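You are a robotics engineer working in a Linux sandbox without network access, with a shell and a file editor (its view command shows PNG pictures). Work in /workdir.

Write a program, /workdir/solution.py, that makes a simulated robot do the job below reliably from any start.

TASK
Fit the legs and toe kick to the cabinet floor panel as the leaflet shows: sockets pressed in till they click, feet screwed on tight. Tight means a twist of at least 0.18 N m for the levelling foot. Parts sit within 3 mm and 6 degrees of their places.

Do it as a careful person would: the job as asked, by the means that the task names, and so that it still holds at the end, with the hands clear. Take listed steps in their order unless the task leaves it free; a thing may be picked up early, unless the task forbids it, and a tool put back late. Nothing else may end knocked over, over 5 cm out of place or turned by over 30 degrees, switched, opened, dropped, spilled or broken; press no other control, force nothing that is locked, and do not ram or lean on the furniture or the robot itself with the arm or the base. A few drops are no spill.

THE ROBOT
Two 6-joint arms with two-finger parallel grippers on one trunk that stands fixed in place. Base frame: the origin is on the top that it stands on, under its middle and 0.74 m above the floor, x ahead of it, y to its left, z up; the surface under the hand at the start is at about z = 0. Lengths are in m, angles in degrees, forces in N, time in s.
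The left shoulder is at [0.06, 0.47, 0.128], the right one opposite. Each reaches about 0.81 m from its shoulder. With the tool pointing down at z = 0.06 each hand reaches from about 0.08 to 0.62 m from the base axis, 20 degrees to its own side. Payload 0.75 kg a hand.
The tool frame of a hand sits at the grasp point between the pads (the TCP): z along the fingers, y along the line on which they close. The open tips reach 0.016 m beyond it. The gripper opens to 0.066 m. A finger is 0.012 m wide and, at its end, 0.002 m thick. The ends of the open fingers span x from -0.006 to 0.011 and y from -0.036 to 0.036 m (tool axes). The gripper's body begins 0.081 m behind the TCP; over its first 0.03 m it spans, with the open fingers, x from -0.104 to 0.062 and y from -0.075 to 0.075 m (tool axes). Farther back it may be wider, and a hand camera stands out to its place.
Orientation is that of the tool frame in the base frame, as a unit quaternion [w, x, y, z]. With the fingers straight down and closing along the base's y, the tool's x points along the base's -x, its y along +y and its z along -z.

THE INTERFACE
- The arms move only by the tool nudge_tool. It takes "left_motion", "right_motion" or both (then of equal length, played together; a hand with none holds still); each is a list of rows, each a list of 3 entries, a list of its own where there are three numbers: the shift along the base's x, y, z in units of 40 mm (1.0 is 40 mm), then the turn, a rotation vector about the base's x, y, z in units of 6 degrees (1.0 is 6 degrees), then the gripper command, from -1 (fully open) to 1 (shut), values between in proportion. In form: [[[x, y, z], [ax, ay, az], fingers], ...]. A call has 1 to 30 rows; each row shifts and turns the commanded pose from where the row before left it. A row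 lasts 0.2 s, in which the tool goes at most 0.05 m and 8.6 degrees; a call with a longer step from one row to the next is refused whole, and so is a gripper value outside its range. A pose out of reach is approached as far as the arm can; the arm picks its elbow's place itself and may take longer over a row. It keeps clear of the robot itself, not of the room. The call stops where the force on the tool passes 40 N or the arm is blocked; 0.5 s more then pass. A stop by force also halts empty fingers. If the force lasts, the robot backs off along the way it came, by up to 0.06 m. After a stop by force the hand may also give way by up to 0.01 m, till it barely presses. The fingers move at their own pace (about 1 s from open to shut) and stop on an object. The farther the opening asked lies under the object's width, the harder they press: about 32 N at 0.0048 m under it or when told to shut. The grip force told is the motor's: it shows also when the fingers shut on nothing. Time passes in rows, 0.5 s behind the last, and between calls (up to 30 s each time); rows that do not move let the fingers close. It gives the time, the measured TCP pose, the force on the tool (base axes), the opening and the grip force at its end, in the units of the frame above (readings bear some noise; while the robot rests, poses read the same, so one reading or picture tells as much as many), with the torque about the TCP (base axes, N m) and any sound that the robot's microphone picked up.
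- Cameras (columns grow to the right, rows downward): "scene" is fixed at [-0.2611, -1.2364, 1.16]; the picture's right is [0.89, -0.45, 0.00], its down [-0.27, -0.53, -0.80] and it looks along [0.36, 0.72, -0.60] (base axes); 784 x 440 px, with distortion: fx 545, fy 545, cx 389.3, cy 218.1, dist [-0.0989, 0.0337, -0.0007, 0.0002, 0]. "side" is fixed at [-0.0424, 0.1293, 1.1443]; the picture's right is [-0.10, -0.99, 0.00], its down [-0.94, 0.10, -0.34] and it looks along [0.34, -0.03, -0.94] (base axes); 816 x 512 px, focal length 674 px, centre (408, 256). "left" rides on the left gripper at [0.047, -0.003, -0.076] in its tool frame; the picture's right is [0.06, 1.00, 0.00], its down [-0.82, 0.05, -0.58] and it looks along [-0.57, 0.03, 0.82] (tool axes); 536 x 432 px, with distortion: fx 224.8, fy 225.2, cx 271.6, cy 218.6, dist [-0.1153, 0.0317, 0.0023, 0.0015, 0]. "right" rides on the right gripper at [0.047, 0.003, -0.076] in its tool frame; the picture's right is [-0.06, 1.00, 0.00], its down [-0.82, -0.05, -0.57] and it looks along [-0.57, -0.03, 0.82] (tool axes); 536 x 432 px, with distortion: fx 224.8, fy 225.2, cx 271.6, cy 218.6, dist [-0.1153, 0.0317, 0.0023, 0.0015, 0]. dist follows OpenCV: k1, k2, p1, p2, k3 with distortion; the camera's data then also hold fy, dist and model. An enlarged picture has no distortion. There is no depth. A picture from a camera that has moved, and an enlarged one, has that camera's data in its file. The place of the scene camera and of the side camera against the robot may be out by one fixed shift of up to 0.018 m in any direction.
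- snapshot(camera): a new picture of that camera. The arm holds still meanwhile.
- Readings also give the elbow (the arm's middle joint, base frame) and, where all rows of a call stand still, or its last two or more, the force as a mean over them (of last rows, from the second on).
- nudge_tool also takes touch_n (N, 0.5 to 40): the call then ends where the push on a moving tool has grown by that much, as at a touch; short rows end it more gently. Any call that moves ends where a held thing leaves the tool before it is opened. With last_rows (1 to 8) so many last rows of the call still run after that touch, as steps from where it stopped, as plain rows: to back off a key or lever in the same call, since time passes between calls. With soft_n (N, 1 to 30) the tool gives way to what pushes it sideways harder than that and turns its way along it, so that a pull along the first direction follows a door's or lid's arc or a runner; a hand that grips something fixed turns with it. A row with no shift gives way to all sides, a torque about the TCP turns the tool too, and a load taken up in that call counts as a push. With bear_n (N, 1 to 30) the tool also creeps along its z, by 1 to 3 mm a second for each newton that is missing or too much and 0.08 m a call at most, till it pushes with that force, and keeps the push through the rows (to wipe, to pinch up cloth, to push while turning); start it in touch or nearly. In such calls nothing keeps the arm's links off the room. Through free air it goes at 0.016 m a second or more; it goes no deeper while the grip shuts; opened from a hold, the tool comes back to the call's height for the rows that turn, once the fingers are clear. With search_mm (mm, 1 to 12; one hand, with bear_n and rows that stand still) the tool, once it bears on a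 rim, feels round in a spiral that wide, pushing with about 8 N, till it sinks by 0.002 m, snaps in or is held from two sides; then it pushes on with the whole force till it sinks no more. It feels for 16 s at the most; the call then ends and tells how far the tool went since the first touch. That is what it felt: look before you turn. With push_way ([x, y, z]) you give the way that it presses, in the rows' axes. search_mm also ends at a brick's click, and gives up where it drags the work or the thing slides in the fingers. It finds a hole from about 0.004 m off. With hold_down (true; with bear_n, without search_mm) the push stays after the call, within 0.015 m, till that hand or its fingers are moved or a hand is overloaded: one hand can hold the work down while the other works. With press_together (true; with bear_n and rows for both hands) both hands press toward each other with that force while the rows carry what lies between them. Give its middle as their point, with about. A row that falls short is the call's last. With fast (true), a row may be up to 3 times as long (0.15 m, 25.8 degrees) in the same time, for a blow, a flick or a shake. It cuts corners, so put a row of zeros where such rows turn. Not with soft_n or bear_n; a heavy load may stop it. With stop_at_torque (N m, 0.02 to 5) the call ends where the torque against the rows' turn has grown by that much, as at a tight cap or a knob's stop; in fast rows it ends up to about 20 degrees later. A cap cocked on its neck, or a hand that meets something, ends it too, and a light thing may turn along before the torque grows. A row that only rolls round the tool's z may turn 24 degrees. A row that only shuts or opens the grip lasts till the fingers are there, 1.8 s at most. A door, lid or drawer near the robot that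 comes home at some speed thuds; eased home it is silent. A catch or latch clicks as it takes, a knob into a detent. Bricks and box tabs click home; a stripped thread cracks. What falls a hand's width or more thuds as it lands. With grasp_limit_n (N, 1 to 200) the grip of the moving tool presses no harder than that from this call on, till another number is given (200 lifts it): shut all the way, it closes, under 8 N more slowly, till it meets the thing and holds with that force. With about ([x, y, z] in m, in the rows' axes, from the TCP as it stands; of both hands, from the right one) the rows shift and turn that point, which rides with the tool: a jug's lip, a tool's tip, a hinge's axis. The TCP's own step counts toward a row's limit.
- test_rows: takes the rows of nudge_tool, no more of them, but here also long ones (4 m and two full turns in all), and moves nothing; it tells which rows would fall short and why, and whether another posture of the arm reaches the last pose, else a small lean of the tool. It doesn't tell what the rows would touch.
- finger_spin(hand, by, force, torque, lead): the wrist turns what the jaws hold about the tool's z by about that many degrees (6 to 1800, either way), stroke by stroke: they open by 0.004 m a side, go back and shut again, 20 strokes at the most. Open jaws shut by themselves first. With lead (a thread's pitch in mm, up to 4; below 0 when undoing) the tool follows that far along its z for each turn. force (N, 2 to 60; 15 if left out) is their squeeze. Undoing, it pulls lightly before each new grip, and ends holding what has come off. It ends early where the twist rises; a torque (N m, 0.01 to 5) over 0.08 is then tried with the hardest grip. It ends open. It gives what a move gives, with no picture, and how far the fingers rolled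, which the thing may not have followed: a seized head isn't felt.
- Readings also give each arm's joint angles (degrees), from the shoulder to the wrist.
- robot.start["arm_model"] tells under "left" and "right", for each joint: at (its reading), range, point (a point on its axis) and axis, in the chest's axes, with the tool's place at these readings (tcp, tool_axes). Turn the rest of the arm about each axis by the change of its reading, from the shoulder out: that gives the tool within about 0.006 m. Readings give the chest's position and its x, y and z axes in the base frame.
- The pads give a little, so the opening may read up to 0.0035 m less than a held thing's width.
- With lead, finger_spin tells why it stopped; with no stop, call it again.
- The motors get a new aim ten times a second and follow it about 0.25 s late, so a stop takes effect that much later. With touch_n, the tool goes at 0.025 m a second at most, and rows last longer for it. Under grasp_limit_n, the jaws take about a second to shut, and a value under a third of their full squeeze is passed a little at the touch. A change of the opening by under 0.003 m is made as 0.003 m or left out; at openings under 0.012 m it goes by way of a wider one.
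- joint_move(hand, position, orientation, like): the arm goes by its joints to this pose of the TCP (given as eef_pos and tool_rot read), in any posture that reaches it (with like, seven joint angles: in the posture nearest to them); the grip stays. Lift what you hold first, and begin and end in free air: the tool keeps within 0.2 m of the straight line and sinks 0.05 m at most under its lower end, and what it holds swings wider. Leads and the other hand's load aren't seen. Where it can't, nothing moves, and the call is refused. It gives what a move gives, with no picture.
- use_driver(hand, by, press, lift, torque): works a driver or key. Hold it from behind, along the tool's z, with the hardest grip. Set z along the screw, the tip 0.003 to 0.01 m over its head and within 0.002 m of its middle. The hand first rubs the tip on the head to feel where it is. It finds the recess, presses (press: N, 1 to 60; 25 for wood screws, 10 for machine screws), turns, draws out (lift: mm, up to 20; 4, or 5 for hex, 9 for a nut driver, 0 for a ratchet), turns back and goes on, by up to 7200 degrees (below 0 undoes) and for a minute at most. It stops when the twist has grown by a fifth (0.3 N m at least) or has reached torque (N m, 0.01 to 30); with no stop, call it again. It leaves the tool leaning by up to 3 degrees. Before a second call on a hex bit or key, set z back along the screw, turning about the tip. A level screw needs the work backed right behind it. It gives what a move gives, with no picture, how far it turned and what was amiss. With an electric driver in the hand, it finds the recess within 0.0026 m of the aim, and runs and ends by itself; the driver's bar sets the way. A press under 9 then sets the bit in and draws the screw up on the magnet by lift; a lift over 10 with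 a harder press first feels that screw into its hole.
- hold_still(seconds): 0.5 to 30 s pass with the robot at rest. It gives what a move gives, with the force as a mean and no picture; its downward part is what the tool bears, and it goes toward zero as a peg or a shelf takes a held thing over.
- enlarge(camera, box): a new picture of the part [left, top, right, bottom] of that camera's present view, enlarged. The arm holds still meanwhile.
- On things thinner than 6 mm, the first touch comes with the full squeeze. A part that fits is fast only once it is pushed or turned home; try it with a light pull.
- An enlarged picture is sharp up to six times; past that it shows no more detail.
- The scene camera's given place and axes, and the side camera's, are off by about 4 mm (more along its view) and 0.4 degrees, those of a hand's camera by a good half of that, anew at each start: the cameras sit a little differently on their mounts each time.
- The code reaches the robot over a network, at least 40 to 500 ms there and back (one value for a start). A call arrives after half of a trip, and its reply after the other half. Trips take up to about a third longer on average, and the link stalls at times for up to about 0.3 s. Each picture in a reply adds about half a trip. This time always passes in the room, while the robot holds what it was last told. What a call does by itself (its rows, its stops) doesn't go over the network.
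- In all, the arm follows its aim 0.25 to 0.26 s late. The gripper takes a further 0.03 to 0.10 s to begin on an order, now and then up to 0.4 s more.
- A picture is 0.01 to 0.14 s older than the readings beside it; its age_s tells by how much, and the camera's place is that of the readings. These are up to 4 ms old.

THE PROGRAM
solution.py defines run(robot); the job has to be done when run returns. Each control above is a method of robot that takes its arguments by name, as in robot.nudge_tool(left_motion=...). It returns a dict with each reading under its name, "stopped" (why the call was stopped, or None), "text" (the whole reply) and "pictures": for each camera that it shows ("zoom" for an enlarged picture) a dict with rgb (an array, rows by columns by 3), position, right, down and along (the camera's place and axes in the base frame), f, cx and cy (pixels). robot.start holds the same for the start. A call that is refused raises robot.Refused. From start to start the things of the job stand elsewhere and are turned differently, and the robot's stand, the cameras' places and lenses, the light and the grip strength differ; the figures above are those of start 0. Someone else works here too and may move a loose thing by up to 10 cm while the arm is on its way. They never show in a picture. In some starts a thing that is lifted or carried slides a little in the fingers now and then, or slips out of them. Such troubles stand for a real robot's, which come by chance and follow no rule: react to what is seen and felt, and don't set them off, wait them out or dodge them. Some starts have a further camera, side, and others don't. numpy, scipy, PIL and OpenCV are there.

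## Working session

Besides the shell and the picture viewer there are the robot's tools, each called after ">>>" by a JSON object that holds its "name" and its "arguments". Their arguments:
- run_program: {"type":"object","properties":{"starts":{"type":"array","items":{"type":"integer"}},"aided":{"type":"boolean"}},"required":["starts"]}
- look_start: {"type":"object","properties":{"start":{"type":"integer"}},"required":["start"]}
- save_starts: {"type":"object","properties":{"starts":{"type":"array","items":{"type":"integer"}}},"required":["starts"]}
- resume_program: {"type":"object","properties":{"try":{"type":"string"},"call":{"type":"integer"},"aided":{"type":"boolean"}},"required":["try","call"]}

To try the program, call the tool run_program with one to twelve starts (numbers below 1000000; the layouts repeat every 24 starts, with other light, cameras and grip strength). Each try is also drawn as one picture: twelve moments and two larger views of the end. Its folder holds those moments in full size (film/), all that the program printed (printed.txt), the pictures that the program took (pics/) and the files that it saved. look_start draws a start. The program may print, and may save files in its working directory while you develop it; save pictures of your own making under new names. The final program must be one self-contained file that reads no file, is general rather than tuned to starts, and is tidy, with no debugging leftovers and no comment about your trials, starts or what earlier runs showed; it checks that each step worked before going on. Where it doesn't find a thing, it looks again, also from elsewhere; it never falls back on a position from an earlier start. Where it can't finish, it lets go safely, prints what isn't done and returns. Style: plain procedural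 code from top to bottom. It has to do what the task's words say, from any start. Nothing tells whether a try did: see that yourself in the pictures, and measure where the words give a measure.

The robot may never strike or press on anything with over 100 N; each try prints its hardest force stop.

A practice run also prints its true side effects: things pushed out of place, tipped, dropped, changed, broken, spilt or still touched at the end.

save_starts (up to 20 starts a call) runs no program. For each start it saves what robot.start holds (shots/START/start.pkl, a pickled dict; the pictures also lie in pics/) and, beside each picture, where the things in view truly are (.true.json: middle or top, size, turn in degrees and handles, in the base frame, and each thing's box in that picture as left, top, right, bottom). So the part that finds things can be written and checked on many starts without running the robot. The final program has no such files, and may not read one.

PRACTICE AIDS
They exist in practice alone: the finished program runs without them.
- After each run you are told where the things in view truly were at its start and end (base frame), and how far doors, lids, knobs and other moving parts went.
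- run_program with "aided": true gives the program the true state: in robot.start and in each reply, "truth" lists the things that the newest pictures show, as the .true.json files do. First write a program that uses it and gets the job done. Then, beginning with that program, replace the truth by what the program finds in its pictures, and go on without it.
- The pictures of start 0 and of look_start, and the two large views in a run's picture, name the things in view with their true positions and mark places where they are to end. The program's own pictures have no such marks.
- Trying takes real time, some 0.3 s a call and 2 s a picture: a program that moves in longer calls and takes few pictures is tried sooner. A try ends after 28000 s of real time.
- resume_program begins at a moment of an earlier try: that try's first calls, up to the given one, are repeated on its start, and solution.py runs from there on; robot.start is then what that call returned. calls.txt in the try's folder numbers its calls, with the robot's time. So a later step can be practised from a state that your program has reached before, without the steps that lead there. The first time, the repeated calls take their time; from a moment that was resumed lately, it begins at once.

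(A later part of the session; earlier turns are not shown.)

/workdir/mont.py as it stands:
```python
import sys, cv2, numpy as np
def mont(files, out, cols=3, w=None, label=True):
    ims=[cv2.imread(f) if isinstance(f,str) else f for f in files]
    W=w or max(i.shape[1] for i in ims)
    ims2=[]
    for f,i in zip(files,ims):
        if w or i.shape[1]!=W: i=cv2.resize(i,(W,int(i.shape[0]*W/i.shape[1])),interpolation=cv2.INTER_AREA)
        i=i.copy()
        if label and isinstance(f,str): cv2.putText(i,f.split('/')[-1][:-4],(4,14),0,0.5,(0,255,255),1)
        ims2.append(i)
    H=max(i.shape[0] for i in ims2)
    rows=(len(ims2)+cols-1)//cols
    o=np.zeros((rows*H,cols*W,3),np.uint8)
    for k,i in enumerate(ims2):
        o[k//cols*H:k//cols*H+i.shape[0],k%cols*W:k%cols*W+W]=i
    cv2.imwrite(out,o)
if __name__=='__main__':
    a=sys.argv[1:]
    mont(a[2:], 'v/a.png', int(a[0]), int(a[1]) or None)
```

>>> {"name": "save_starts", "arguments": {"starts": [24,49,74,1003,2004,3005,40006,50007,60008,700009,800010,900011,123456,234567,345678,456789,567890,678901,789012,890123]}}

```text
shots/24: start.pkl, pics/000_scene.true.json, pics/000_right.true.json, pics/000_left.true.json, pics/000_side.true.json
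shots/49: start.pkl, pics/000_scene.true.json, pics/000_right.true.json, pics/000_left.true.json, pics/000_side.true.json
shots/74: start.pkl, pics/000_scene.true.json, pics/000_right.true.json, pics/000_left.true.json, pics/000_side.true.json
shots/1003: start.pkl, pics/000_scene.true.json, pics/000_right.true.json, pics/000_left.true.json, pics/000_side.true.json
shots/2004: start.pkl, pics/000_scene.true.json, pics/000_right.true.json, pics/000_left.true.json, pics/000_side.true.json
shots/3005: start.pkl, pics/000_scene.true.json, pics/000_right.true.json, pics/000_left.true.json, pics/000_side.true.json
shots/40006: start.pkl, pics/000_scene.true.json, pics/000_right.true.json, pics/000_left.true.json, pics/000_side.true.json
shots/50007: start.pkl, pics/000_scene.true.json, pics/000_right.true.json, pics/000_left.true.json, pics/000_side.true.json
shots/60008: start.pkl, pics/000_scene.true.json, pics/000_right.true.json, pics/000_left.true.json, pics/000_side.true.json
shots/700009: start.pkl, pics/000_scene.true.json, pics/000_right.true.json, pics/000_left.true.json, pics/000_side.true.json
shots/800010: start.pkl, pics/000_scene.true.json, pics/000_right.true.json, pics/000_left.true.json, pics/000_side.true.json
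shots/900011: start.pkl, pics/000_scene.true.json, pics/000_right.true.json, pics/000_left.true.json, pics/000_side.true.json
shots/123456: start.pkl, pics/000_scene.true.json, pics/000_right.true.json, pics/000_left.true.json, pics/000_side.true.json
shots/234567: start.pkl, pics/000_scene.true.json, pics/000_right.true.json, pics/000_left.true.json, pics/000_side.true.json
shots/345678: start.pkl, pics/000_scene.true.json, pics/000_right.true.json, pics/000_left.true.json, pics/000_side.true.json
shots/456789: start.pkl, pics/000_scene.true.json, pics/000_right.true.json, pics/000_left.true.json, pics/000_side.true.json
shots/567890: start.pkl, pics/000_scene.true.json, pics/000_right.true.json, pics/000_left.true.json, pics/000_side.true.json
shots/678901: start.pkl, pics/000_scene.true.json, pics/000_right.true.json, pics/000_left.true.json, pics/000_side.true.json
shots/789012: start.pkl, pics/000_scene.true.json, pics/000_right.true.json, pics/000_left.true.json, pics/000_side.true.json
shots/890123: start.pkl, pics/000_scene.true.json, pics/000_right.true.json, pics/000_left.true.json, pics/000_side.true.json
```

```bash
cd /workdir; for d in $(ls -d runs/* | tail -3); do cat $d/printed.txt; ls $d; done; ls shots/*/pics/000_side.png | wc -l; ls shots | wc -l
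```

```text
/workdir/runs/005_start15 2 1798451373.6863222
1798451395.7325995
calls.txt
film
film.png
pics
printed.txt
solution.py
z.pkl
/workdir/runs/005_start4 2 1798451372.7069805
1798451403.3845456
calls.txt
film
film.png
pics
printed.txt
solution.py
z.pkl
/workdir/runs/005_start7 2 1798451372.7921443
1798451396.1095204
calls.txt
film
film.png
pics
printed.txt
solution.py
z.pkl
44
44
```

```bash
cd /workdir; python3 - <<'E'
import pickle, cv2, numpy as np
from mont import mont
A=[]
for s in (4,7,15):
    A+=[(s,)+x for x in pickle.load(open(f'runs/005_start{s}/z.pkl','rb'))]
def crop(z):
    i=z['rgb'][:,:,::-1]; h,w=i.shape[:2]; c=i[:,(w-h)//2:(w+h)//2]
    c=(255*(c/255.)**0.6).astype(np.uint8)
    return cv2.resize(c,(400,400))
for nm in ('socket','leg','clip','board','foot'):
    L=[crop(z) for s,cam,t,z in A if t['name'].endswith(nm)]
    mont(L,f'v/{nm}.png',4)
E
```

```text
(no output)
```

View /workdir/v/socket.png

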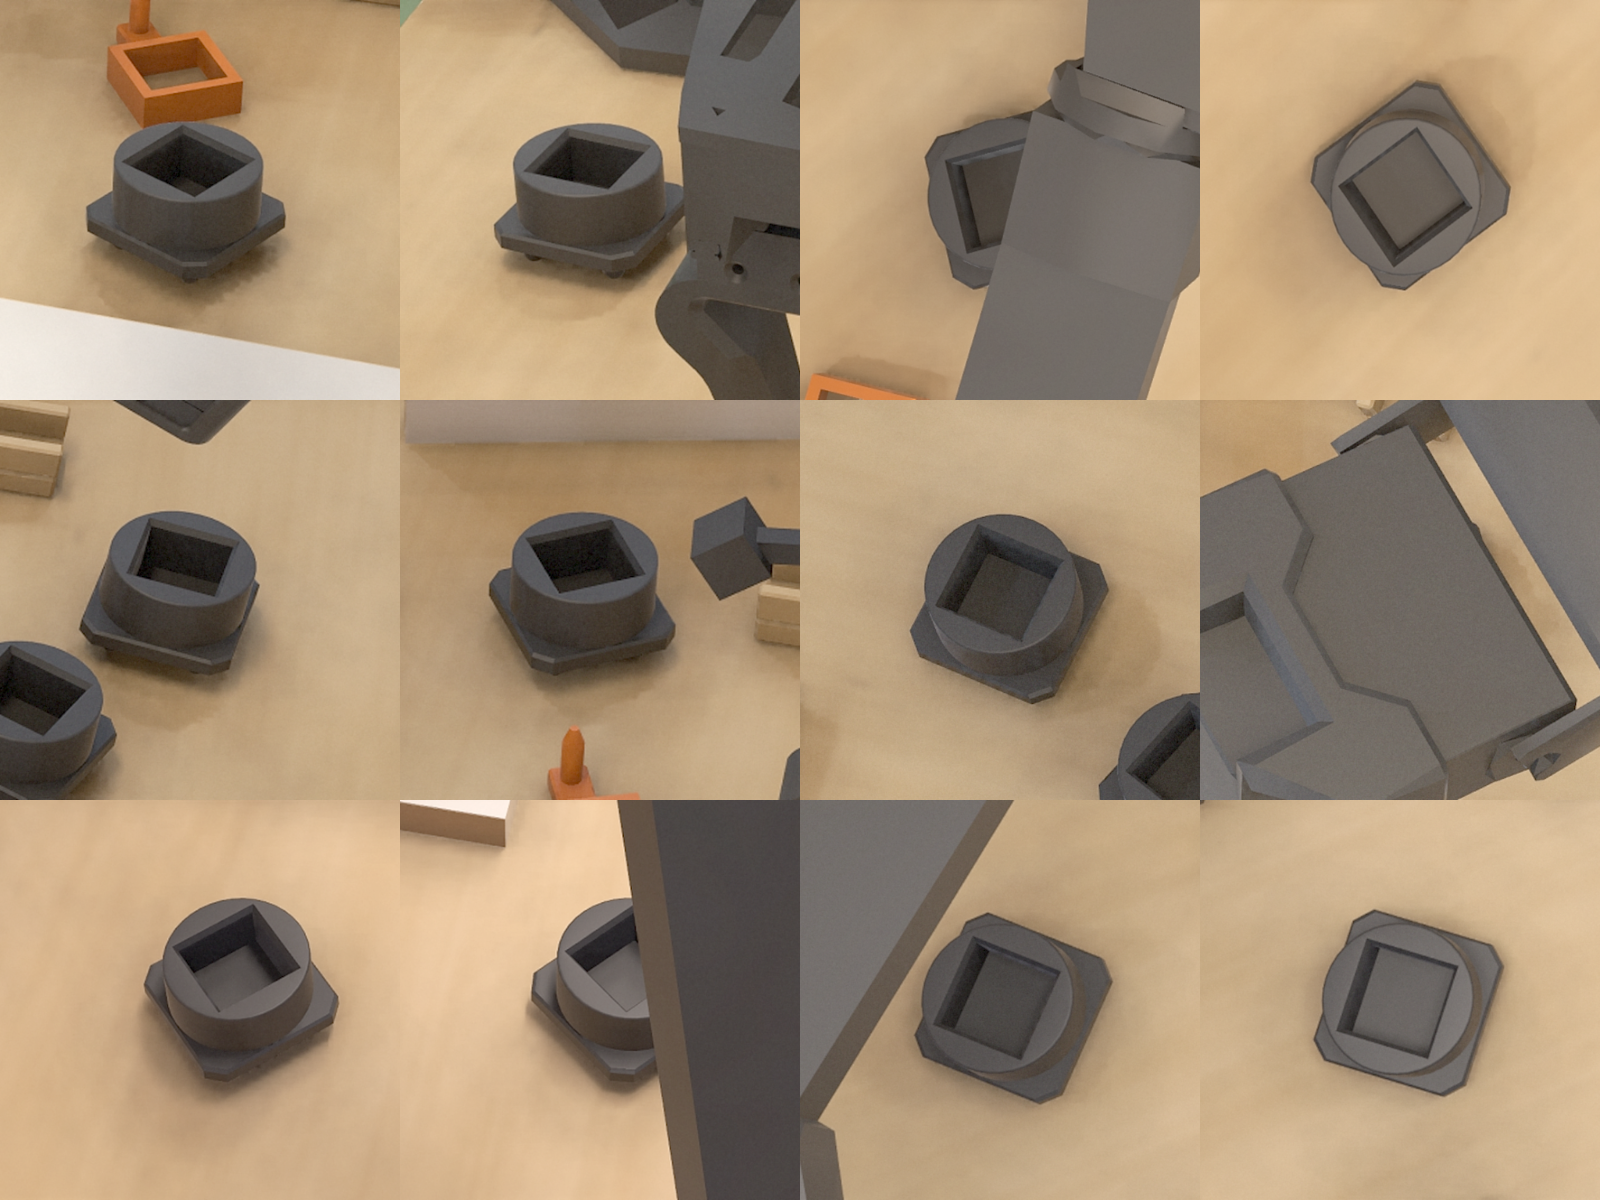

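View /workdir/v/board.png

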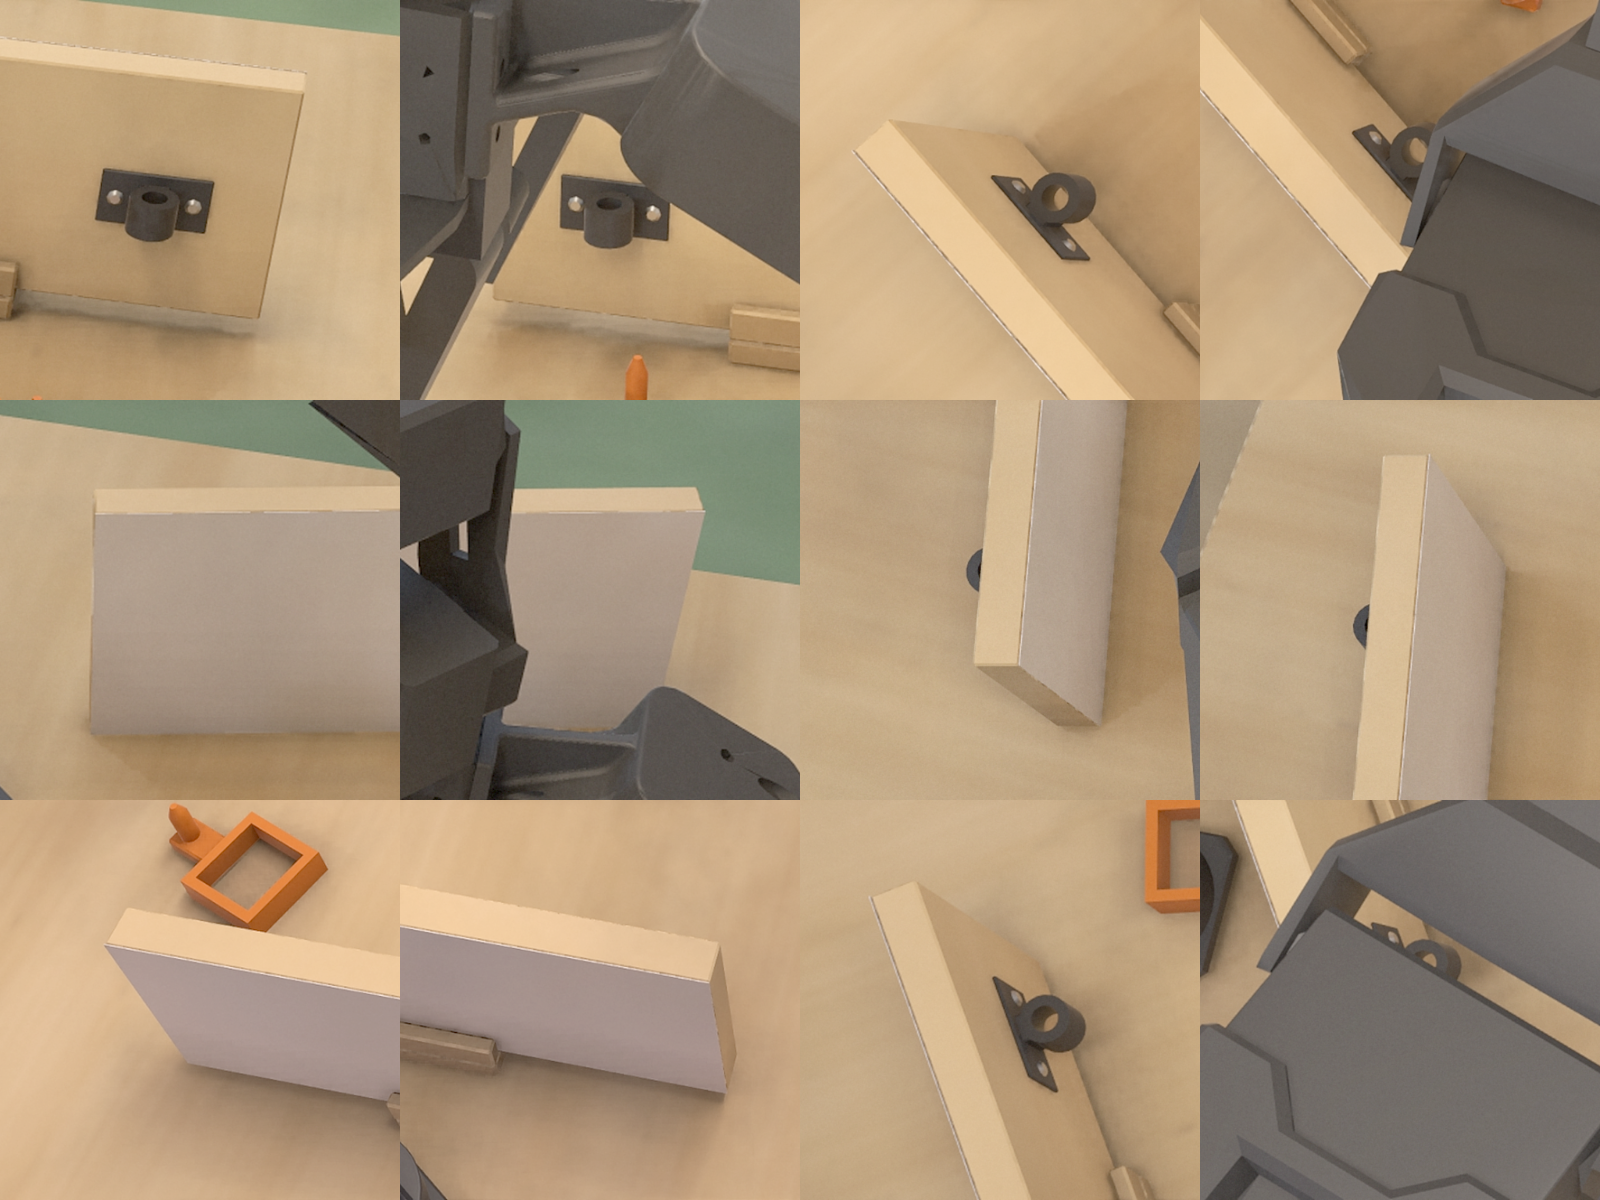

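```bash
cd /workdir; python3 - <<'E'
import cv2, numpy as np
L=[cv2.imread(f'v/{n}.png') for n in ('leg','clip','foot')]
def t(i,r,c): return i[r*400:r*400+400,c*400:c*400+400]
o=np.vstack([np.hstack([t(i,0,0),t(i,0,1),t(i,1,0),t(i,1,1)]) for i in L])
cv2.imwrite('v/a.png',o)
E
```

```text
(no output)
```

View /workdir/v/a.png

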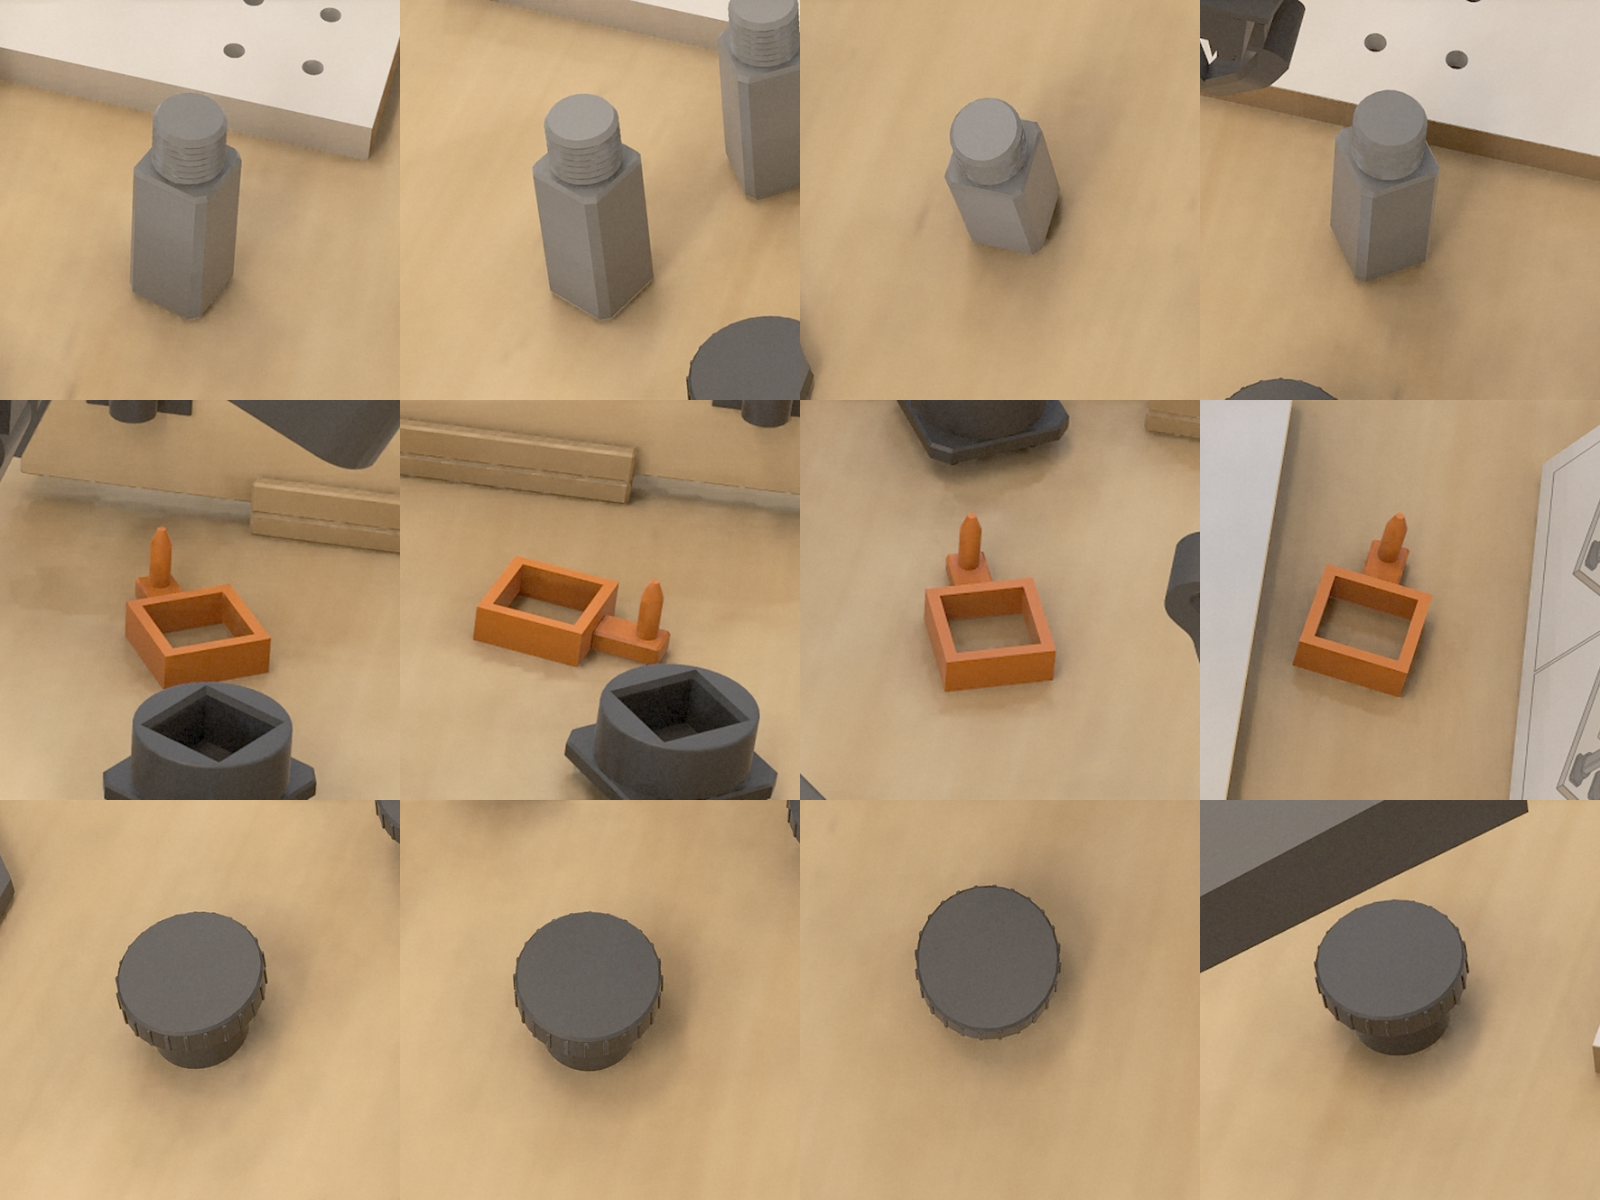

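```bash
cd /workdir; cat > solution.py <<'E'
import numpy as np, time, pickle, cv2, os
from scipy.spatial.transform import Rotation as Rot
def pose(r,h):
    q=r[h+'_tool_rot']; return np.array(r[h+'_eef_pos']), Rot.from_quat([q[1],q[2],q[3],q[0]])
def down(yaw): return Rot.from_euler('z',yaw,degrees=True)*Rot.from_matrix(np.diag([-1.,1,-1]))
def run(robot):
    cmd={h:pose(robot.start,h) for h in ('left','right')}
    log=[]
    def go(h,p,R,still=2,tag=''):
        p0,R0=cmd[h]; d=np.array(p)-p0; w=np.degrees((R*R0.inv()).as_rotvec())
        n=int(max(1,np.ceil(max(np.linalg.norm(d)/0.04,np.linalg.norm(w)/8))))
        rows=[[list(d/n/0.04),list(w/n/6),-1]]*n+[[[0,0,0],[0,0,0],-1]]*still
        r=robot.nudge_tool(**{h+'_motion':rows}); cmd[h]=(np.array(p),R)
        pm,Rm=pose(r,h)
        print(tag,h,r['time'],'step',(d*1000).round(1),'err',((pm-p)*1000).round(1),np.degrees((Rm*R.inv()).as_rotvec()).round(2),r.get(h+'_mean force'),r['stopped'])
        return r
    def shot(h,r):
        z=robot.enlarge(camera=h,box=[0,0,536,432])['pictures']['zoom']
        log.append((h,{k:v for k,v in r.items() if k not in('pictures','text')},z,cmd[h][0],cmd[h][1].as_matrix()))
    P=np.array([t for t in robot.start['truth'] if 'panel' in t['name']][0]['centre'])
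    rng=np.random.default_rng(1)
    go('right',[0.3,-0.4,0.25],down(0)); 
    for h,s in (('left',1),('right',-1)):
        c=np.array([P[0]-0.06,P[1]+s*0.11,0.16])
        r=go(h,c,down(0)); shot(h,r)
        if h=='left':
            for i in range(4): r=go(h,c,down(0),tag='zero')
            for ax in range(3):
                for sg in (1,1,1,1,-1,-1,-1,-1):
                    p=cmd[h][0].copy(); p[ax]+=sg*0.001
                    r=go(h,p,down(0),still=0,tag='small')
                    if ax<3: shot(h,r)
        for i in range(18):
            p=c+rng.uniform(-1,1,3)*[0.08,0.07,0.04]+[0,0,0.02]
            R=Rot.from_rotvec(np.radians(rng.uniform(-1,1,3)*[12,12,0]))*down(-s*25+rng.uniform(-70,70))
            r=go(h,p,R); shot(h,r)
        go(h,[0.3,s*0.4,0.25],down(0))
    c=robot.start['pictures']['side']
    R=np.array([c['right'],c['down'],c['along']]); q=R@(P-c['position']); u=q[:2]/q[2]*c['f']+[c['cx'],c['cy']]; s=c['f']*0.2/q[2]
    z=robot.enlarge(camera='side',box=[u[0]-s,u[1]-s,u[0]+s,u[1]+s])['pictures']['zoom']
    pickle.dump((robot.start,log,z),open('z.pkl','wb'))
E
```

```text
(no output)
```

>>> {"name": "run_program", "arguments": {"starts": [12,17,20], "aided": true}}

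```text
start 12: the program ran to its end; ended at 134 s after 132 calls; force stops 0; side effects: none; picture: runs/007_start12/film.png
truly, at the start (base frame, m): cabinet floor panel middle [0.378, 0.046, 0.009], turned -89.0 degrees; square leg middle [0.119, -0.212, 0.044], turned -106.0 degrees; square leg middle [0.437, -0.233, 0.044], turned -72.0 degrees; square leg middle [0.18, -0.051, 0.044], turned 76.0 degrees; square leg middle [0.397, -0.179, 0.044], turned 0.0 degrees; toe kick clip middle [0.121, 0.148, 0.015], turned 148.0 degrees; toe kick clip middle [0.533, 0.318, 0.015], turned -27.0 degrees; toe kick board middle [0.38, 0.47, 0.056], turned 0.0 degrees; leg socket middle [0.054, 0.254, 0.018], turned -173.0 degrees; levelling foot middle [0.378, -0.378, 0.018], turned 25.0 degrees; leg socket middle [0.231, 0.279, 0.018], turned -86.0 degrees; levelling foot middle [0.204, -0.317, 0.018], turned -162.0 degrees; leg socket middle [0.373, 0.361, 0.018], turned 110.0 degrees; levelling foot middle [0.284, -0.195, 0.018], turned -101.0 degrees; leg socket middle [0.324, 0.577, 0.018], turned 115.0 degrees; levelling foot middle [0.579, -0.357, 0.018], turned -176.0 degrees
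truly, at the end (base frame, m): cabinet floor panel middle [0.378, 0.046, 0.009], turned -89.0 degrees; square leg middle [0.119, -0.212, 0.044], turned -106.0 degrees; square leg middle [0.437, -0.233, 0.044], turned -72.0 degrees; square leg middle [0.18, -0.051, 0.044], turned 76.0 degrees; square leg middle [0.397, -0.179, 0.044], turned 0.0 degrees; toe kick clip middle [0.121, 0.148, 0.015], turned 148.0 degrees; toe kick clip middle [0.533, 0.318, 0.015], turned -27.0 degrees; toe kick board middle [0.38, 0.47, 0.056], turned 0.0 degrees; leg socket middle [0.054, 0.254, 0.018], turned -173.0 degrees; levelling foot middle [0.378, -0.378, 0.018], turned 25.0 degrees; leg socket middle [0.231, 0.279, 0.018], turned -86.0 degrees; levelling foot middle [0.204, -0.317, 0.018], turned -162.0 degrees; leg socket middle [0.373, 0.361, 0.018], turned 110.0 degrees; levelling foot middle [0.284, -0.195, 0.018], turned -101.0 degrees; leg socket middle [0.324, 0.577, 0.018], turned 115.0 degrees; levelling foot middle [0.579, -0.357, 0.018], turned -176.0 degrees
.1  0.9  5. ] [-0.18  1.44  0.6 ] [1.93, -2.51, 3.36] None
 left 73.1 step [-13.4  30.7  40.1] err [-0.6 -1.   1.8] [-0.08 -0.12 -0.39] [5.8, -7.11, 2.73] None
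 left 75.5 step [ 31.7 -24.7  11.3] err [0.7 4.2 3.2] [-0.53  1.    0.55] [-5.16, 8.35, -4.23] None
 left 77.8 step [-10.9 231.9  42.8] err [ 1.3 -0.7  6.3] [-0.8  -0.11  0.11] [6.47, -2.9, 3.8] None
 right 80.6 step [ 18. 336. -90.] err [ 0.4 -1.  -3.9] [-1.15 -0.23  0.46] [-6.33, -10.66, -2.96] None
 right 84.1 step [-62.4 -41.5   2.7] err [ 2.5 -0.8 -6.1] [-0.43  0.77 -0.6 ] [5.83, 10.91, 1.61] None
 right 86.7 step [106.4  82.3  38. ] err [-8.2 -6.4 -6.6] [-0.72 -0.79  4.41] None None
 right 89.0 step [-111.6  -42.4  -43.7] err [ -5.5  -6.7 -10.5] [-2.89  0.47  4.58] [5.66, 13.05, 1.24] None
 right 92.2 step [110.7   5.2  -5.1] err [-10.6  -9.4  -7.2] [-0.56 -1.34  3.63] [-6.36, -6.87, -2.38] None
 right 95.1 step [-103.1   29.1    3.1] err [ -8.5 -11.3  -5.6] [-2.58 -0.68  4.31] [-3.73, -11.88, -3.12] None
 right 98.2 step [136.  -15.2  40.5] err [-9.5 -9.3 -9. ] [-0.18 -0.64  4.15] [-10.51, -13.46, -5.21] None
 right 101.4 step [-123.8   50.8    5.2] err [ -4.8 -10.5  -8.5] [-2.21 -0.69  4.67] [-7.01, -16.43, -6.73] None
 right 103.3 step [  48.4 -136.   -21.2] err [ -8.   -6.2 -10.8] [-2.65 -1.43  3.48] [5.82, 8.55, 1.25] None
 right 106.1 step [-47.1 124.4 -38.1] err [ -7.7 -12.1  -7.9] [ 0.35 -0.59  3.39] [-7.21, -13.54, -3.47] None
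 right 108.8 step [ 63.4 -13.9  49.1] err [-9.3 -7.3 -8.4] [-1.26 -0.48  4.83] [-10.5, -16.51, -6.26] None
 right 111.4 step [-37.4 -46.1 -40.2] err [ -4.8  -9.2 -13.4] [-0.91 -0.05  3.85] [7.5, 12.88, 1.36] None
 right 114.5 step [37.3 53.8 48.4] err [ -7.3 -10.6  -8.5] [-2.99 -0.49  4.17] [-7.71, -14.81, -5.59] None
 right 116.4 step [-84.8  14.2 -15.4] err [ -5.8  -7.2 -15.8] [-3.76 -0.02  4.39] [6.19, 13.77, 1.84] None
 right 119.4 step [ 17.9 -40.3   2.4] err [-11.   -8.6  -6.1] [-0.88 -0.37  4.29] [-8.13, -14.53, -4.89] None
 right 121.9 step [ -6.8   6.  -23.5] err [ -5.5  -8.  -12.8] [-3.77  0.68  3.92] [4.11, 10.65, 2.12] None
 right 125.5 step [ 62.9 -37.3  54.5] err [-10.2  -7.9  -7.7] [ 0.15 -1.41  3.57] [-7.12, -9.01, -4.5] None
 right 128.8 step [ 64.3 -60.  -67.1] err [-12.6  -8.7  -6.5] [-2.84 -0.05  4.39] [-5.61, -6.23, -1.07] None
 right 130.9 step [-107.9   37.2   -1.6] err [ -7.8  -8.3 -12.4] [-3.13  0.38  4.32] [7.05, 10.13, 0.38] None
 right 133.9 step [  19.7 -306.4  102.2] err [-8.5 -5.5 -6.7] [-1.49  0.34  4.36] [0.82, 1.02, -3.99] None

start 17: the program ran to its end; ended at 159 s after 132 calls; force stops 0; side effects: none; picture: runs/007_start17/film.png
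truly, at the start (base frame, m): cabinet floor panel middle [0.32, -0.036, 0.009], turned -90.0 degrees; square leg middle [0.498, -0.222, 0.044], turned 11.0 degrees; square leg middle [0.203, -0.415, 0.044], turned 59.0 degrees; square leg middle [0.142, -0.176, 0.044], turned 26.0 degrees; square leg middle [0.466, -0.444, 0.044], turned 172.0 degrees; toe kick clip middle [0.3, 0.47, 0.015], turned -94.0 degrees; toe kick clip middle [0.436, 0.249, 0.015], turned 168.0 degrees; toe kick board middle [0.38, 0.37, 0.056], turned 0.0 degrees; leg socket middle [0.086, 0.146, 0.018], turned 40.0 degrees; levelling foot middle [0.345, -0.276, 0.018], turned -2.0 degrees; leg socket middle [0.251, 0.18, 0.018], turned 173.0 degrees; levelling foot middle [0.303, -0.471, 0.018], turned -98.0 degrees; leg socket middle [0.356, 0.204, 0.018], turned -84.0 degrees; levelling foot middle [0.427, -0.376, 0.018], turned 9.0 degrees; leg socket middle [0.312, 0.309, 0.018], turned -90.0 degrees; levelling foot middle [0.587, -0.264, 0.018], turned -80.0 degrees
truly, at the end (base frame, m): cabinet floor panel middle [0.32, -0.036, 0.009], turned -90.0 degrees; square leg middle [0.498, -0.222, 0.044], turned 11.0 degrees; square leg middle [0.203, -0.415, 0.044], turned 59.0 degrees; square leg middle [0.142, -0.176, 0.044], turned 26.0 degrees; square leg middle [0.466, -0.444, 0.044], turned 172.0 degrees; toe kick clip middle [0.3, 0.47, 0.015], turned -94.0 degrees; toe kick clip middle [0.436, 0.249, 0.015], turned 168.0 degrees; toe kick board middle [0.38, 0.37, 0.056], turned 0.0 degrees; leg socket middle [0.086, 0.146, 0.018], turned 40.0 degrees; levelling foot middle [0.345, -0.276, 0.018], turned -2.0 degrees; leg socket middle [0.251, 0.18, 0.018], turned 173.0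 degrees; levelling foot middle [0.303, -0.471, 0.018], turned -98.0 degrees; leg socket middle [0.356, 0.204, 0.018], turned -84.0 degrees; levelling foot middle [0.427, -0.376, 0.018], turned 9.0 degrees; leg socket middle [0.312, 0.309, 0.018], turned -90.0 degrees; levelling foot middle [0.587, -0.264, 0.018], turned -80.0 degrees
 left 86.3 step [ -6.2 -25.4 -36.6] err [0.1 3.1 7.1] [-0.1   1.37  0.6 ] [0.74, -0.82, 3.79] None
 left 90.0 step [-13.4  30.7  40.1] err [-1.3  1.4 -0. ] [ 0.27  0.34 -0.3 ] [4.49, -9.55, 2.35] None
 left 92.7 step [ 31.7 -24.7  11.3] err [-0.1  5.8  2.1] [-0.28  1.01  0.81] [-4.54, 9.92, -4.78] None
 left 96.0 step [ 47.1 313.9  42.8] err [1.2 0.5 6. ] [-1.15  0.23 -0.23] [6.71, -2.76, 3.65] None
 right 98.6 step [-40. 254. -90.] err [-1.9 -3.4 -2. ] [-0.34 -0.11  0.23] [-4.81, -8.41, -2.82] None
 right 102.5 step [-62.4 -41.5   2.7] err [ 1.4 -0.1 -0.7] [-0.2   1.18 -0.44] [4.26, 8.32, 2.14] None
 right 105.8 step [106.4  82.3  38. ] err [-2.2 -1.5 -3.2] [-0.11  0.32  0.61] [-8.28, -10.29, -4.86] None
 right 108.3 step [-111.6  -42.4  -43.7] err [ 2.2 -0.9 -2.9] [-1.06 -0.27  0.16] [4.66, 10.3, 1.19] None
 right 111.8 step [110.7   5.2  -5.1] err [-4.8 -3.8 -1.9] [0.04 0.97 0.26] [-6.58, -7.11, -2.59] None
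 right 115.2 step [-103.1   29.1    3.1] err [ 0.6 -6.6 -0.7] [-0.68 -0.16  0.24] [-2.15, -9.97, -3.01] None
 right 118.7 step [136.  -15.2  40.5] err [-3.2 -1.4 -4.3] [-0.12  1.49 -0.05] [-7.08, -8.21, -3.91] None
 right 122.2 step [-123.8   50.8    5.2] err [ 1.2 -3.3 -2.3] [-0.76 -0.48  0.01] [-3.94, -11.46, -4.66] None
 right 124.5 step [  48.4 -136.   -21.2] err [-1.  -1.3 -3.5] [-0.21 -0.02 -0.24] [4.46, 7.1, 2.23] None
 right 127.6 step [-47.1 124.4 -38.1] err [ 0.  -6.2 -3. ] [-0.03  0.72 -0.68] [-4.7, -9.93, -2.49] None
 right 130.7 step [ 63.4 -13.9  49.1] err [-4.1 -2.6 -6.2] [-0.44  0.14  0.69] [-4.97, -7.19, -3.74] None
 right 133.6 step [-37.4 -46.1 -40.2] err [ 0.5 -1.3 -4.6] [-0.22  0.85 -0.76] [6.24, 10.01, 1.1] None
 right 137.2 step [37.3 53.8 48.4] err [-1.  -4.9 -3.8] [-0.94 -0.1   0.13] [-4.78, -10.78, -4.5] None
 right 139.5 step [-84.8  14.2 -15.4] err [ 2.2 -0.4 -6.4] [-1.96 -0.44 -0.04] [5.11, 11.37, 2.3] None
 right 142.8 step [ 17.9 -40.3   2.4] err [-4.3 -3.1 -2.3] [-0.01 -0.04 -0.02] [-5.97, -9.76, -4.36] None
 right 145.7 step [ -6.8   6.  -23.5] err [ 0.7 -0.9 -1.6] [-0.95 -0.33  0.22] [2.83, 6.95, 2.95] None
 right 149.7 step [ 62.9 -37.3  54.5] err [-4.3 -3.2 -3.8] [-0.09  0.66 -0.09] [-6.86, -7.3, -4.42] None
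 right 153.4 step [ 64.3 -60.  -67.1] err [-3.4 -0.1  2. ] [-0.   -0.57  0.62] [-0.72, 0.01, 2.7] None
 right 155.9 step [-107.9   37.2   -1.6] err [-0.4 -2.8 -4.7] [-1.3  -0.38  0.08] [6.11, 7.71, 1.43] None
 right 158.8 step [  77.7 -224.4  102.2] err [-3.7 -1.  -6.7] [0.11 0.8  0.  ] [-0.37, 0.7, -5.5] None

start 20: the program ran to its end; ended at 157 s after 132 calls; force stops 0; side effects: none; picture: runs/007_start20/film.png
truly, at the start (base frame, m): cabinet floor panel middle [0.341, 0.048, 0.009], turned -91.0 degrees; square leg middle [0.148, -0.221, 0.044], turned 140.0 degrees; square leg middle [0.084, -0.265, 0.044], turned -171.0 degrees; square leg middle [0.523, 0.036, 0.044], turned -57.0 degrees; square leg middle [0.203, -0.163, 0.044], turned -144.0 degrees; toe kick clip middle [0.497, 0.308, 0.015], turned 136.0 degrees; toe kick clip middle [0.496, 0.397, 0.015], turned -126.0 degrees; toe kick board middle [0.38, 0.47, 0.056], turned 0.0 degrees; leg socket middle [0.145, 0.251, 0.018], turned -100.0 degrees; levelling foot middle [0.364, -0.464, 0.018], turned -47.0 degrees; leg socket middle [0.269, 0.273, 0.018], turned -172.0 degrees; levelling foot middle [0.59, -0.171, 0.018], turned 178.0 degrees; leg socket middle [0.336, 0.588, 0.018], turned -6.0 degrees; levelling foot middle [0.279, -0.177, 0.018], turned -98.0 degrees; leg socket middle [0.396, 0.292, 0.018], turned 0.0 degrees; levelling foot middle [0.387, -0.265, 0.018], turned 130.0 degrees
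truly, at the end (base frame, m): cabinet floor panel middle [0.341, 0.048, 0.009], turned -91.0 degrees; square leg middle [0.148, -0.221, 0.044], turned 140.0 degrees; square leg middle [0.084, -0.265, 0.044], turned -171.0 degrees; square leg middle [0.523, 0.036, 0.044], turned -57.0 degrees; square leg middle [0.203, -0.163, 0.044], turned -144.0 degrees; toe kick clip middle [0.497, 0.308, 0.015], turned 136.0 degrees; toe kick clip middle [0.496, 0.397, 0.015], turned -126.0 degrees; toe kick board middle [0.38, 0.47, 0.056], turned 0.0 degrees; leg socket middle [0.145, 0.251, 0.018], turned -100.0 degrees; levelling foot middle [0.364, -0.464, 0.018], turned -47.0 degrees; leg socket middle [0.269, 0.273, 0.018], turned -172.0 degrees; levelling foot middle [0.59, -0.171, 0.018], turned 178.0 degrees; leg socket middle [0.336, 0.588, 0.018], turned -6.0 degrees; levelling foot middle [0.279, -0.177, 0.018], turned -98.0 degrees; leg socket middle [0.396, 0.292, 0.018], turned 0.0 degrees; levelling foot middle [0.387, -0.265, 0.018], turned 130.0 degrees
2 -25.4 -36.6] err [0.8 2.1 5.2] [-0.27  1.16  0.9 ] [0.86, -1.1, 3.85] None
 left 88.1 step [-13.4  30.7  40.1] err [0.4 0.1 0.8] [ 0.27 -0.01 -0.39] [4.48, -6.68, 2.84] None
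 left 90.8 step [ 31.7 -24.7  11.3] err [-1.3  5.5  1.2] [-0.07  0.93  0.81] [-5.09, 7.92, -4.37] None
 left 93.5 step [ 26.1 229.9  42.8] err [ 2.7 -0.4  3.9] [-0.57 -0.11 -0.11] [6.09, -3.06, 3.49] None
 right 96.5 step [-19. 338. -90.] err [ 1.8 -4.6 -5.4] [-1.26 -0.23  0.34] [-5.28, -9.84, -2.97] None
 right 100.3 step [-62.4 -41.5   2.7] err [ 2.1  0.3 -6.2] [-0.28  0.79 -0.27] [4.52, 10.98, 1.54] None
 right 103.7 step [106.4  82.3  38. ] err [-0.1 -1.1 -3.3] [-0.83 -0.56  0.88] [-9.77, -14.9, -6.31] None
 right 106.1 step [-111.6  -42.4  -43.7] err [ 1.8  0.3 -8.7] [-1.99 -0.45  0.51] [5.05, 12.99, 1.74] None
 right 109.7 step [110.7   5.2  -5.1] err [-1.5 -3.9 -5.9] [-0.27  0.48 -0.21] [-3.7, -4.52, -1.82] None
 right 113.0 step [-103.1   29.1    3.1] err [ 0.3 -4.5 -4.1] [-1.32 -0.68  0.22] [-2.38, -9.27, -2.1] None
 right 116.4 step [136.  -15.2  40.5] err [-2.1 -1.9 -5.9] [-0.23  0.28 -0.22] [-9.2, -13.16, -5.58] None
 right 119.9 step [-123.8   50.8    5.2] err [ 2.5 -2.1 -4.6] [-1.3  -0.86  0.15] [-6.09, -17.42, -6.63] None
 right 122.2 step [  48.4 -136.   -21.2] err [-0.   0.1 -7.2] [-1.36 -0.07 -0.31] [4.89, 8.24, 1.2] None
 right 125.3 step [-47.1 124.4 -38.1] err [ 1.1 -5.6 -4. ] [-0.31 -0.07 -0.69] [-6.13, -13.26, -3.15] None
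 right 128.4 step [ 63.4 -13.9  49.1] err [-1.6 -0.4 -5.3] [-0.94 -0.4   0.62] [-8.28, -14.15, -5.07] None
 right 131.3 step [-37.4 -46.1 -40.2] err [  1.8  -0.6 -11.7] [-1.08  0.31 -0.46] [6.54, 12.99, 1.24] None
 right 134.7 step [37.3 53.8 48.4] err [ 2.  -3.7 -5.2] [-1.65 -0.38  0.09] [-5.91, -13.41, -5.13] None
 right 137.0 step [-84.8  14.2 -15.4] err [  1.3  -1.3 -11.6] [-3.   -0.32  0.34] [5.04, 14.87, 2.23] None
 right 140.3 step [ 17.9 -40.3   2.4] err [-2.  -1.9 -4.2] [-0.71 -0.55  0.09] [-6.75, -13.82, -4.46] None
 right 143.2 step [ -6.8   6.  -23.5] err [ 1.6 -0.7 -9. ] [-2.13 -0.38  0.21] [3.61, 10.93, 2.44] None
 right 147.1 step [ 62.9 -37.3  54.5] err [-2.9 -2.1 -5.7] [-0.2   0.05 -0.47] [-6.86, -8.96, -4.61] None
 right 150.8 step [ 64.3 -60.  -67.1] err [-4.  -0.1 -0.5] [-0.71 -0.51  0.78] [-1.18, -1.0, 2.26] None
 right 153.2 step [-107.9   37.2   -1.6] err [ 1.1 -3.3 -7.7] [-2.67 -0.13  0.18] [5.96, 9.71, 0.64] None
 right 156.5 step [  56.7 -308.4  102.2] err [-2.8 -0.6 -4.3] [-0.69  0.46  0.23] [0.37, 0.83, -4.64] None
```

```bash
cd /workdir; cat runs/*_start17/printed.txt | head -52
```

```text
 right 2.1 step [ -44.1 -163.1   -5.5] err [ 2.6 -0.2  2.8] [ 0.46 -0.11  0.23] [6.61, 2.66, 4.63] None
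 left 3.8 step [ -23.9   22.  -105.4] err [ 2.   3.  -5.7] [ 0.46  0.34 -0.11] [6.45, -10.91, 0.76] None
zero left 5.5 step [0. 0. 0.] err [ 1.8  3.1 -5.6] [ 0.46  0.34 -0.11] [6.52, -10.64, 1.13] None
zero left 6.9 step [0. 0. 0.] err [ 1.7  3.1 -5.5] [ 0.46  0.34 -0.23] [5.98, -9.98, 0.76] None
zero left 8.2 step [0. 0. 0.] err [ 1.6  3.2 -5.4] [ 0.46  0.34 -0.23] [5.66, -9.43, 1.22] None
zero left 9.6 step [0. 0. 0.] err [ 1.5  3.3 -5.3] [ 0.46  0.34 -0.23] [5.35, -8.87, 0.94] None
small left 10.5 step [1. 0. 0.] err [ 0.3  3.2 -5.5] [ 0.46  0.34 -0.23] None None
small left 11.8 step [1. 0. 0.] err [-0.9  3.7 -5.3] [ 0.57  0.34 -0.23] None None
small left 13.2 step [1. 0. 0.] err [-1.6  3.1 -3.7] [ 0.46  0.34 -0.23] None None
small left 14.5 step [1. 0. 0.] err [-2.5  2.9 -3.4] [ 0.46  0.34 -0.23] None None
small left 15.8 step [-1.  0.  0.] err [-1.5  2.9 -3.2] [ 0.46  0.34 -0.23] None None
small left 17.1 step [-1.  0.  0.] err [-0.5  3.2 -2.9] [ 0.46  0.34 -0.23] None None
small left 18.4 step [-1.  0.  0.] err [ 0.5  3.2 -2.8] [ 0.46  0.34 -0.23] None None
small left 19.7 step [-1.  0.  0.] err [ 1.4  3.2 -2.7] [ 0.46  0.34 -0.11] None None
small left 21.1 step [0. 1. 0.] err [ 1.3  2.2 -2.6] [ 0.46  0.34 -0.11] None None
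small left 22.4 step [0. 1. 0.] err [ 0.7  1.9 -3.8] [ 0.46  0.34 -0.11] None None
small left 23.7 step [0. 1. 0.] err [ 0.6  1.  -3.8] [ 0.46  0.34 -0.11] None None
small left 25.0 step [0. 1. 0.] err [ 0.2  1.1 -3.5] [ 0.46  0.34 -0.11] None None
small left 26.3 step [ 0. -1.  0.] err [ 0.1  2.2 -3.5] [ 0.46  0.34 -0.11] None None
small left 27.6 step [ 0. -1.  0.] err [ 0.   3.2 -3.3] [ 0.46  0.34 -0.11] None None
small left 29.1 step [ 0. -1.  0.] err [-0.1  4.4 -3.1] [ 0.46  0.34 -0.11] None None
small left 30.4 step [ 0. -1.  0.] err [-0.1  5.3 -2.2] [ 0.46  0.34 -0.11] None None
small left 31.8 step [0. 0. 1.] err [-0.1  4.8 -1.7] [ 0.46  0.34 -0.11] None None
small left 33.1 step [0. 0. 1.] err [ 0.   4.6 -2.2] [ 0.34  0.34 -0.11] None None
small left 34.5 step [0. 0. 1.] err [-0.3  5.  -2.4] [ 0.46  0.34 -0.11] None None
small left 35.8 step [0. 0. 1.] err [-0.3  4.8 -3. ] [ 0.34  0.34 -0.23] None None
small left 37.1 step [ 0.  0. -1.] err [-0.5  4.6 -1.8] [ 0.34  0.34 -0.23] None None
small left 38.4 step [ 0.  0. -1.] err [-0.3  4.2 -0.6] [ 0.34  0.23 -0.23] None None
small left 39.7 step [ 0.  0. -1.] err [0.  3.8 0.4] [ 0.23  0.23 -0.23] None None
small left 41.1 step [ 0.  0. -1.] err [0.3 3.  1.5] [ 0.    0.11 -0.11] None None
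 left 43.2 step [ 1.9 63.1 -8.5] err [ 0.3  0.6 -0.5] [ 0.02 -0.14 -0.15] [5.78, -9.73, 0.61] None
 left 45.1 step [-16.4 -56.1  -9.3] err [0.5 5.8 1.8] [ 0.12 -0.57  0.59] [-4.57, 9.59, -2.41] None
 left 47.0 step [-17.  -13.5   8.5] err [ 0.3  2.4 -3.2] [0.75 0.07 0.11] [4.2, -10.58, 1.34] None
 left 50.3 step [-3.6  4.4 67.7] err [-1.5  1.8  3. ] [-0.03  1.02  0.78] [-5.53, 11.46, -5.24] None
 left 53.2 step [-19.2  67.9 -37.2] err [-2.1  0.   1.2] [-0.09  0.18 -0.27] [3.48, -7.98, 1.66] None
 left 55.7 step [ 121.1 -130.2    1. ] err [0.5 4.4 0.3] [ 0.41 -0.43 -0.08] [-5.41, 12.63, -4.03] None
 left 59.9 step [-51.9  30.9  24.9] err [ -0.2   1.9 -10.6] [1.32 2.16 0.39] [0.76, -1.95, -4.0] None
 left 61.8 step [36.3 59.2 -4.2] err [-0.8  0.2 -4.7] [1.03 2.33 0.21] [8.34, -10.48, 2.79] None
 left 65.3 step [ 5.7 24.9  7.2] err [ 0.2  3.  -5.2] [ 0.27  0.62 -0.44] [2.8, -2.29, -2.32] None
 left 68.0 step [-21.7  -3.6 -47.6] err [-1.3  1.3 -3.5] [ 0.98 -0.36 -0.33] [6.17, -9.06, 1.27] None
 left 70.8 step [-91.1 -49.5  49. ] err [-0.6  3.6  2.1] [-0.07 -0.29  0.61] [-3.98, 9.49, -4.22] None
 left 74.1 step [123.   48.2  -0.7] err [-2.3  3.3  0.1] [-0.06  1.62  0.2 ] [-6.83, 9.03, -4.28] None
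 left 77.5 step [ -14.1 -107.    -4.8] err [0.7 6.  0.6] [ 0.18  0.   -0.06] [-6.44, 12.93, -5.16] None
 left 79.8 step [-104.4   46.7  -65.6] err [ 0.7  4.2 -2.2] [ 0.33  0.35 -0.08] [4.53, -10.46, 0.42] None
 left 82.1 step [32.3 46.1 51.8] err [-1.   3.4 -2.7] [ 1.04 -0.2  -0.29] [-1.02, 1.15, -4.33] None
 left 86.3 step [ -6.2 -25.4 -36.6] err [0.1 3.1 7.1] [-0.1   1.37  0.6 ] [0.74, -0.82, 3.79] None
 left 90.0 step [-13.4  30.7  40.1] err [-1.3  1.4 -0. ] [ 0.27  0.34 -0.3 ] [4.49, -9.55, 2.35] None
 left 92.7 step [ 31.7 -24.7  11.3] err [-0.1  5.8  2.1] [-0.28  1.01  0.81] [-4.54, 9.92, -4.78] None
 left 96.0 step [ 47.1 313.9  42.8] err [1.2 0.5 6. ] [-1.15  0.23 -0.23] [6.71, -2.76, 3.65] None
 right 98.6 step [-40. 254. -90.] err [-1.9 -3.4 -2. ] [-0.34 -0.11  0.23] [-4.81, -8.41, -2.82] None
 right 102.5 step [-62.4 -41.5   2.7] err [ 1.4 -0.1 -0.7] [-0.2   1.18 -0.44] [4.26, 8.32, 2.14] None
 right 105.8 step [106.4  82.3  38. ] err [-2.2 -1.5 -3.2] [-0.11  0.32  0.61] [-8.28, -10.29, -4.86] None
```

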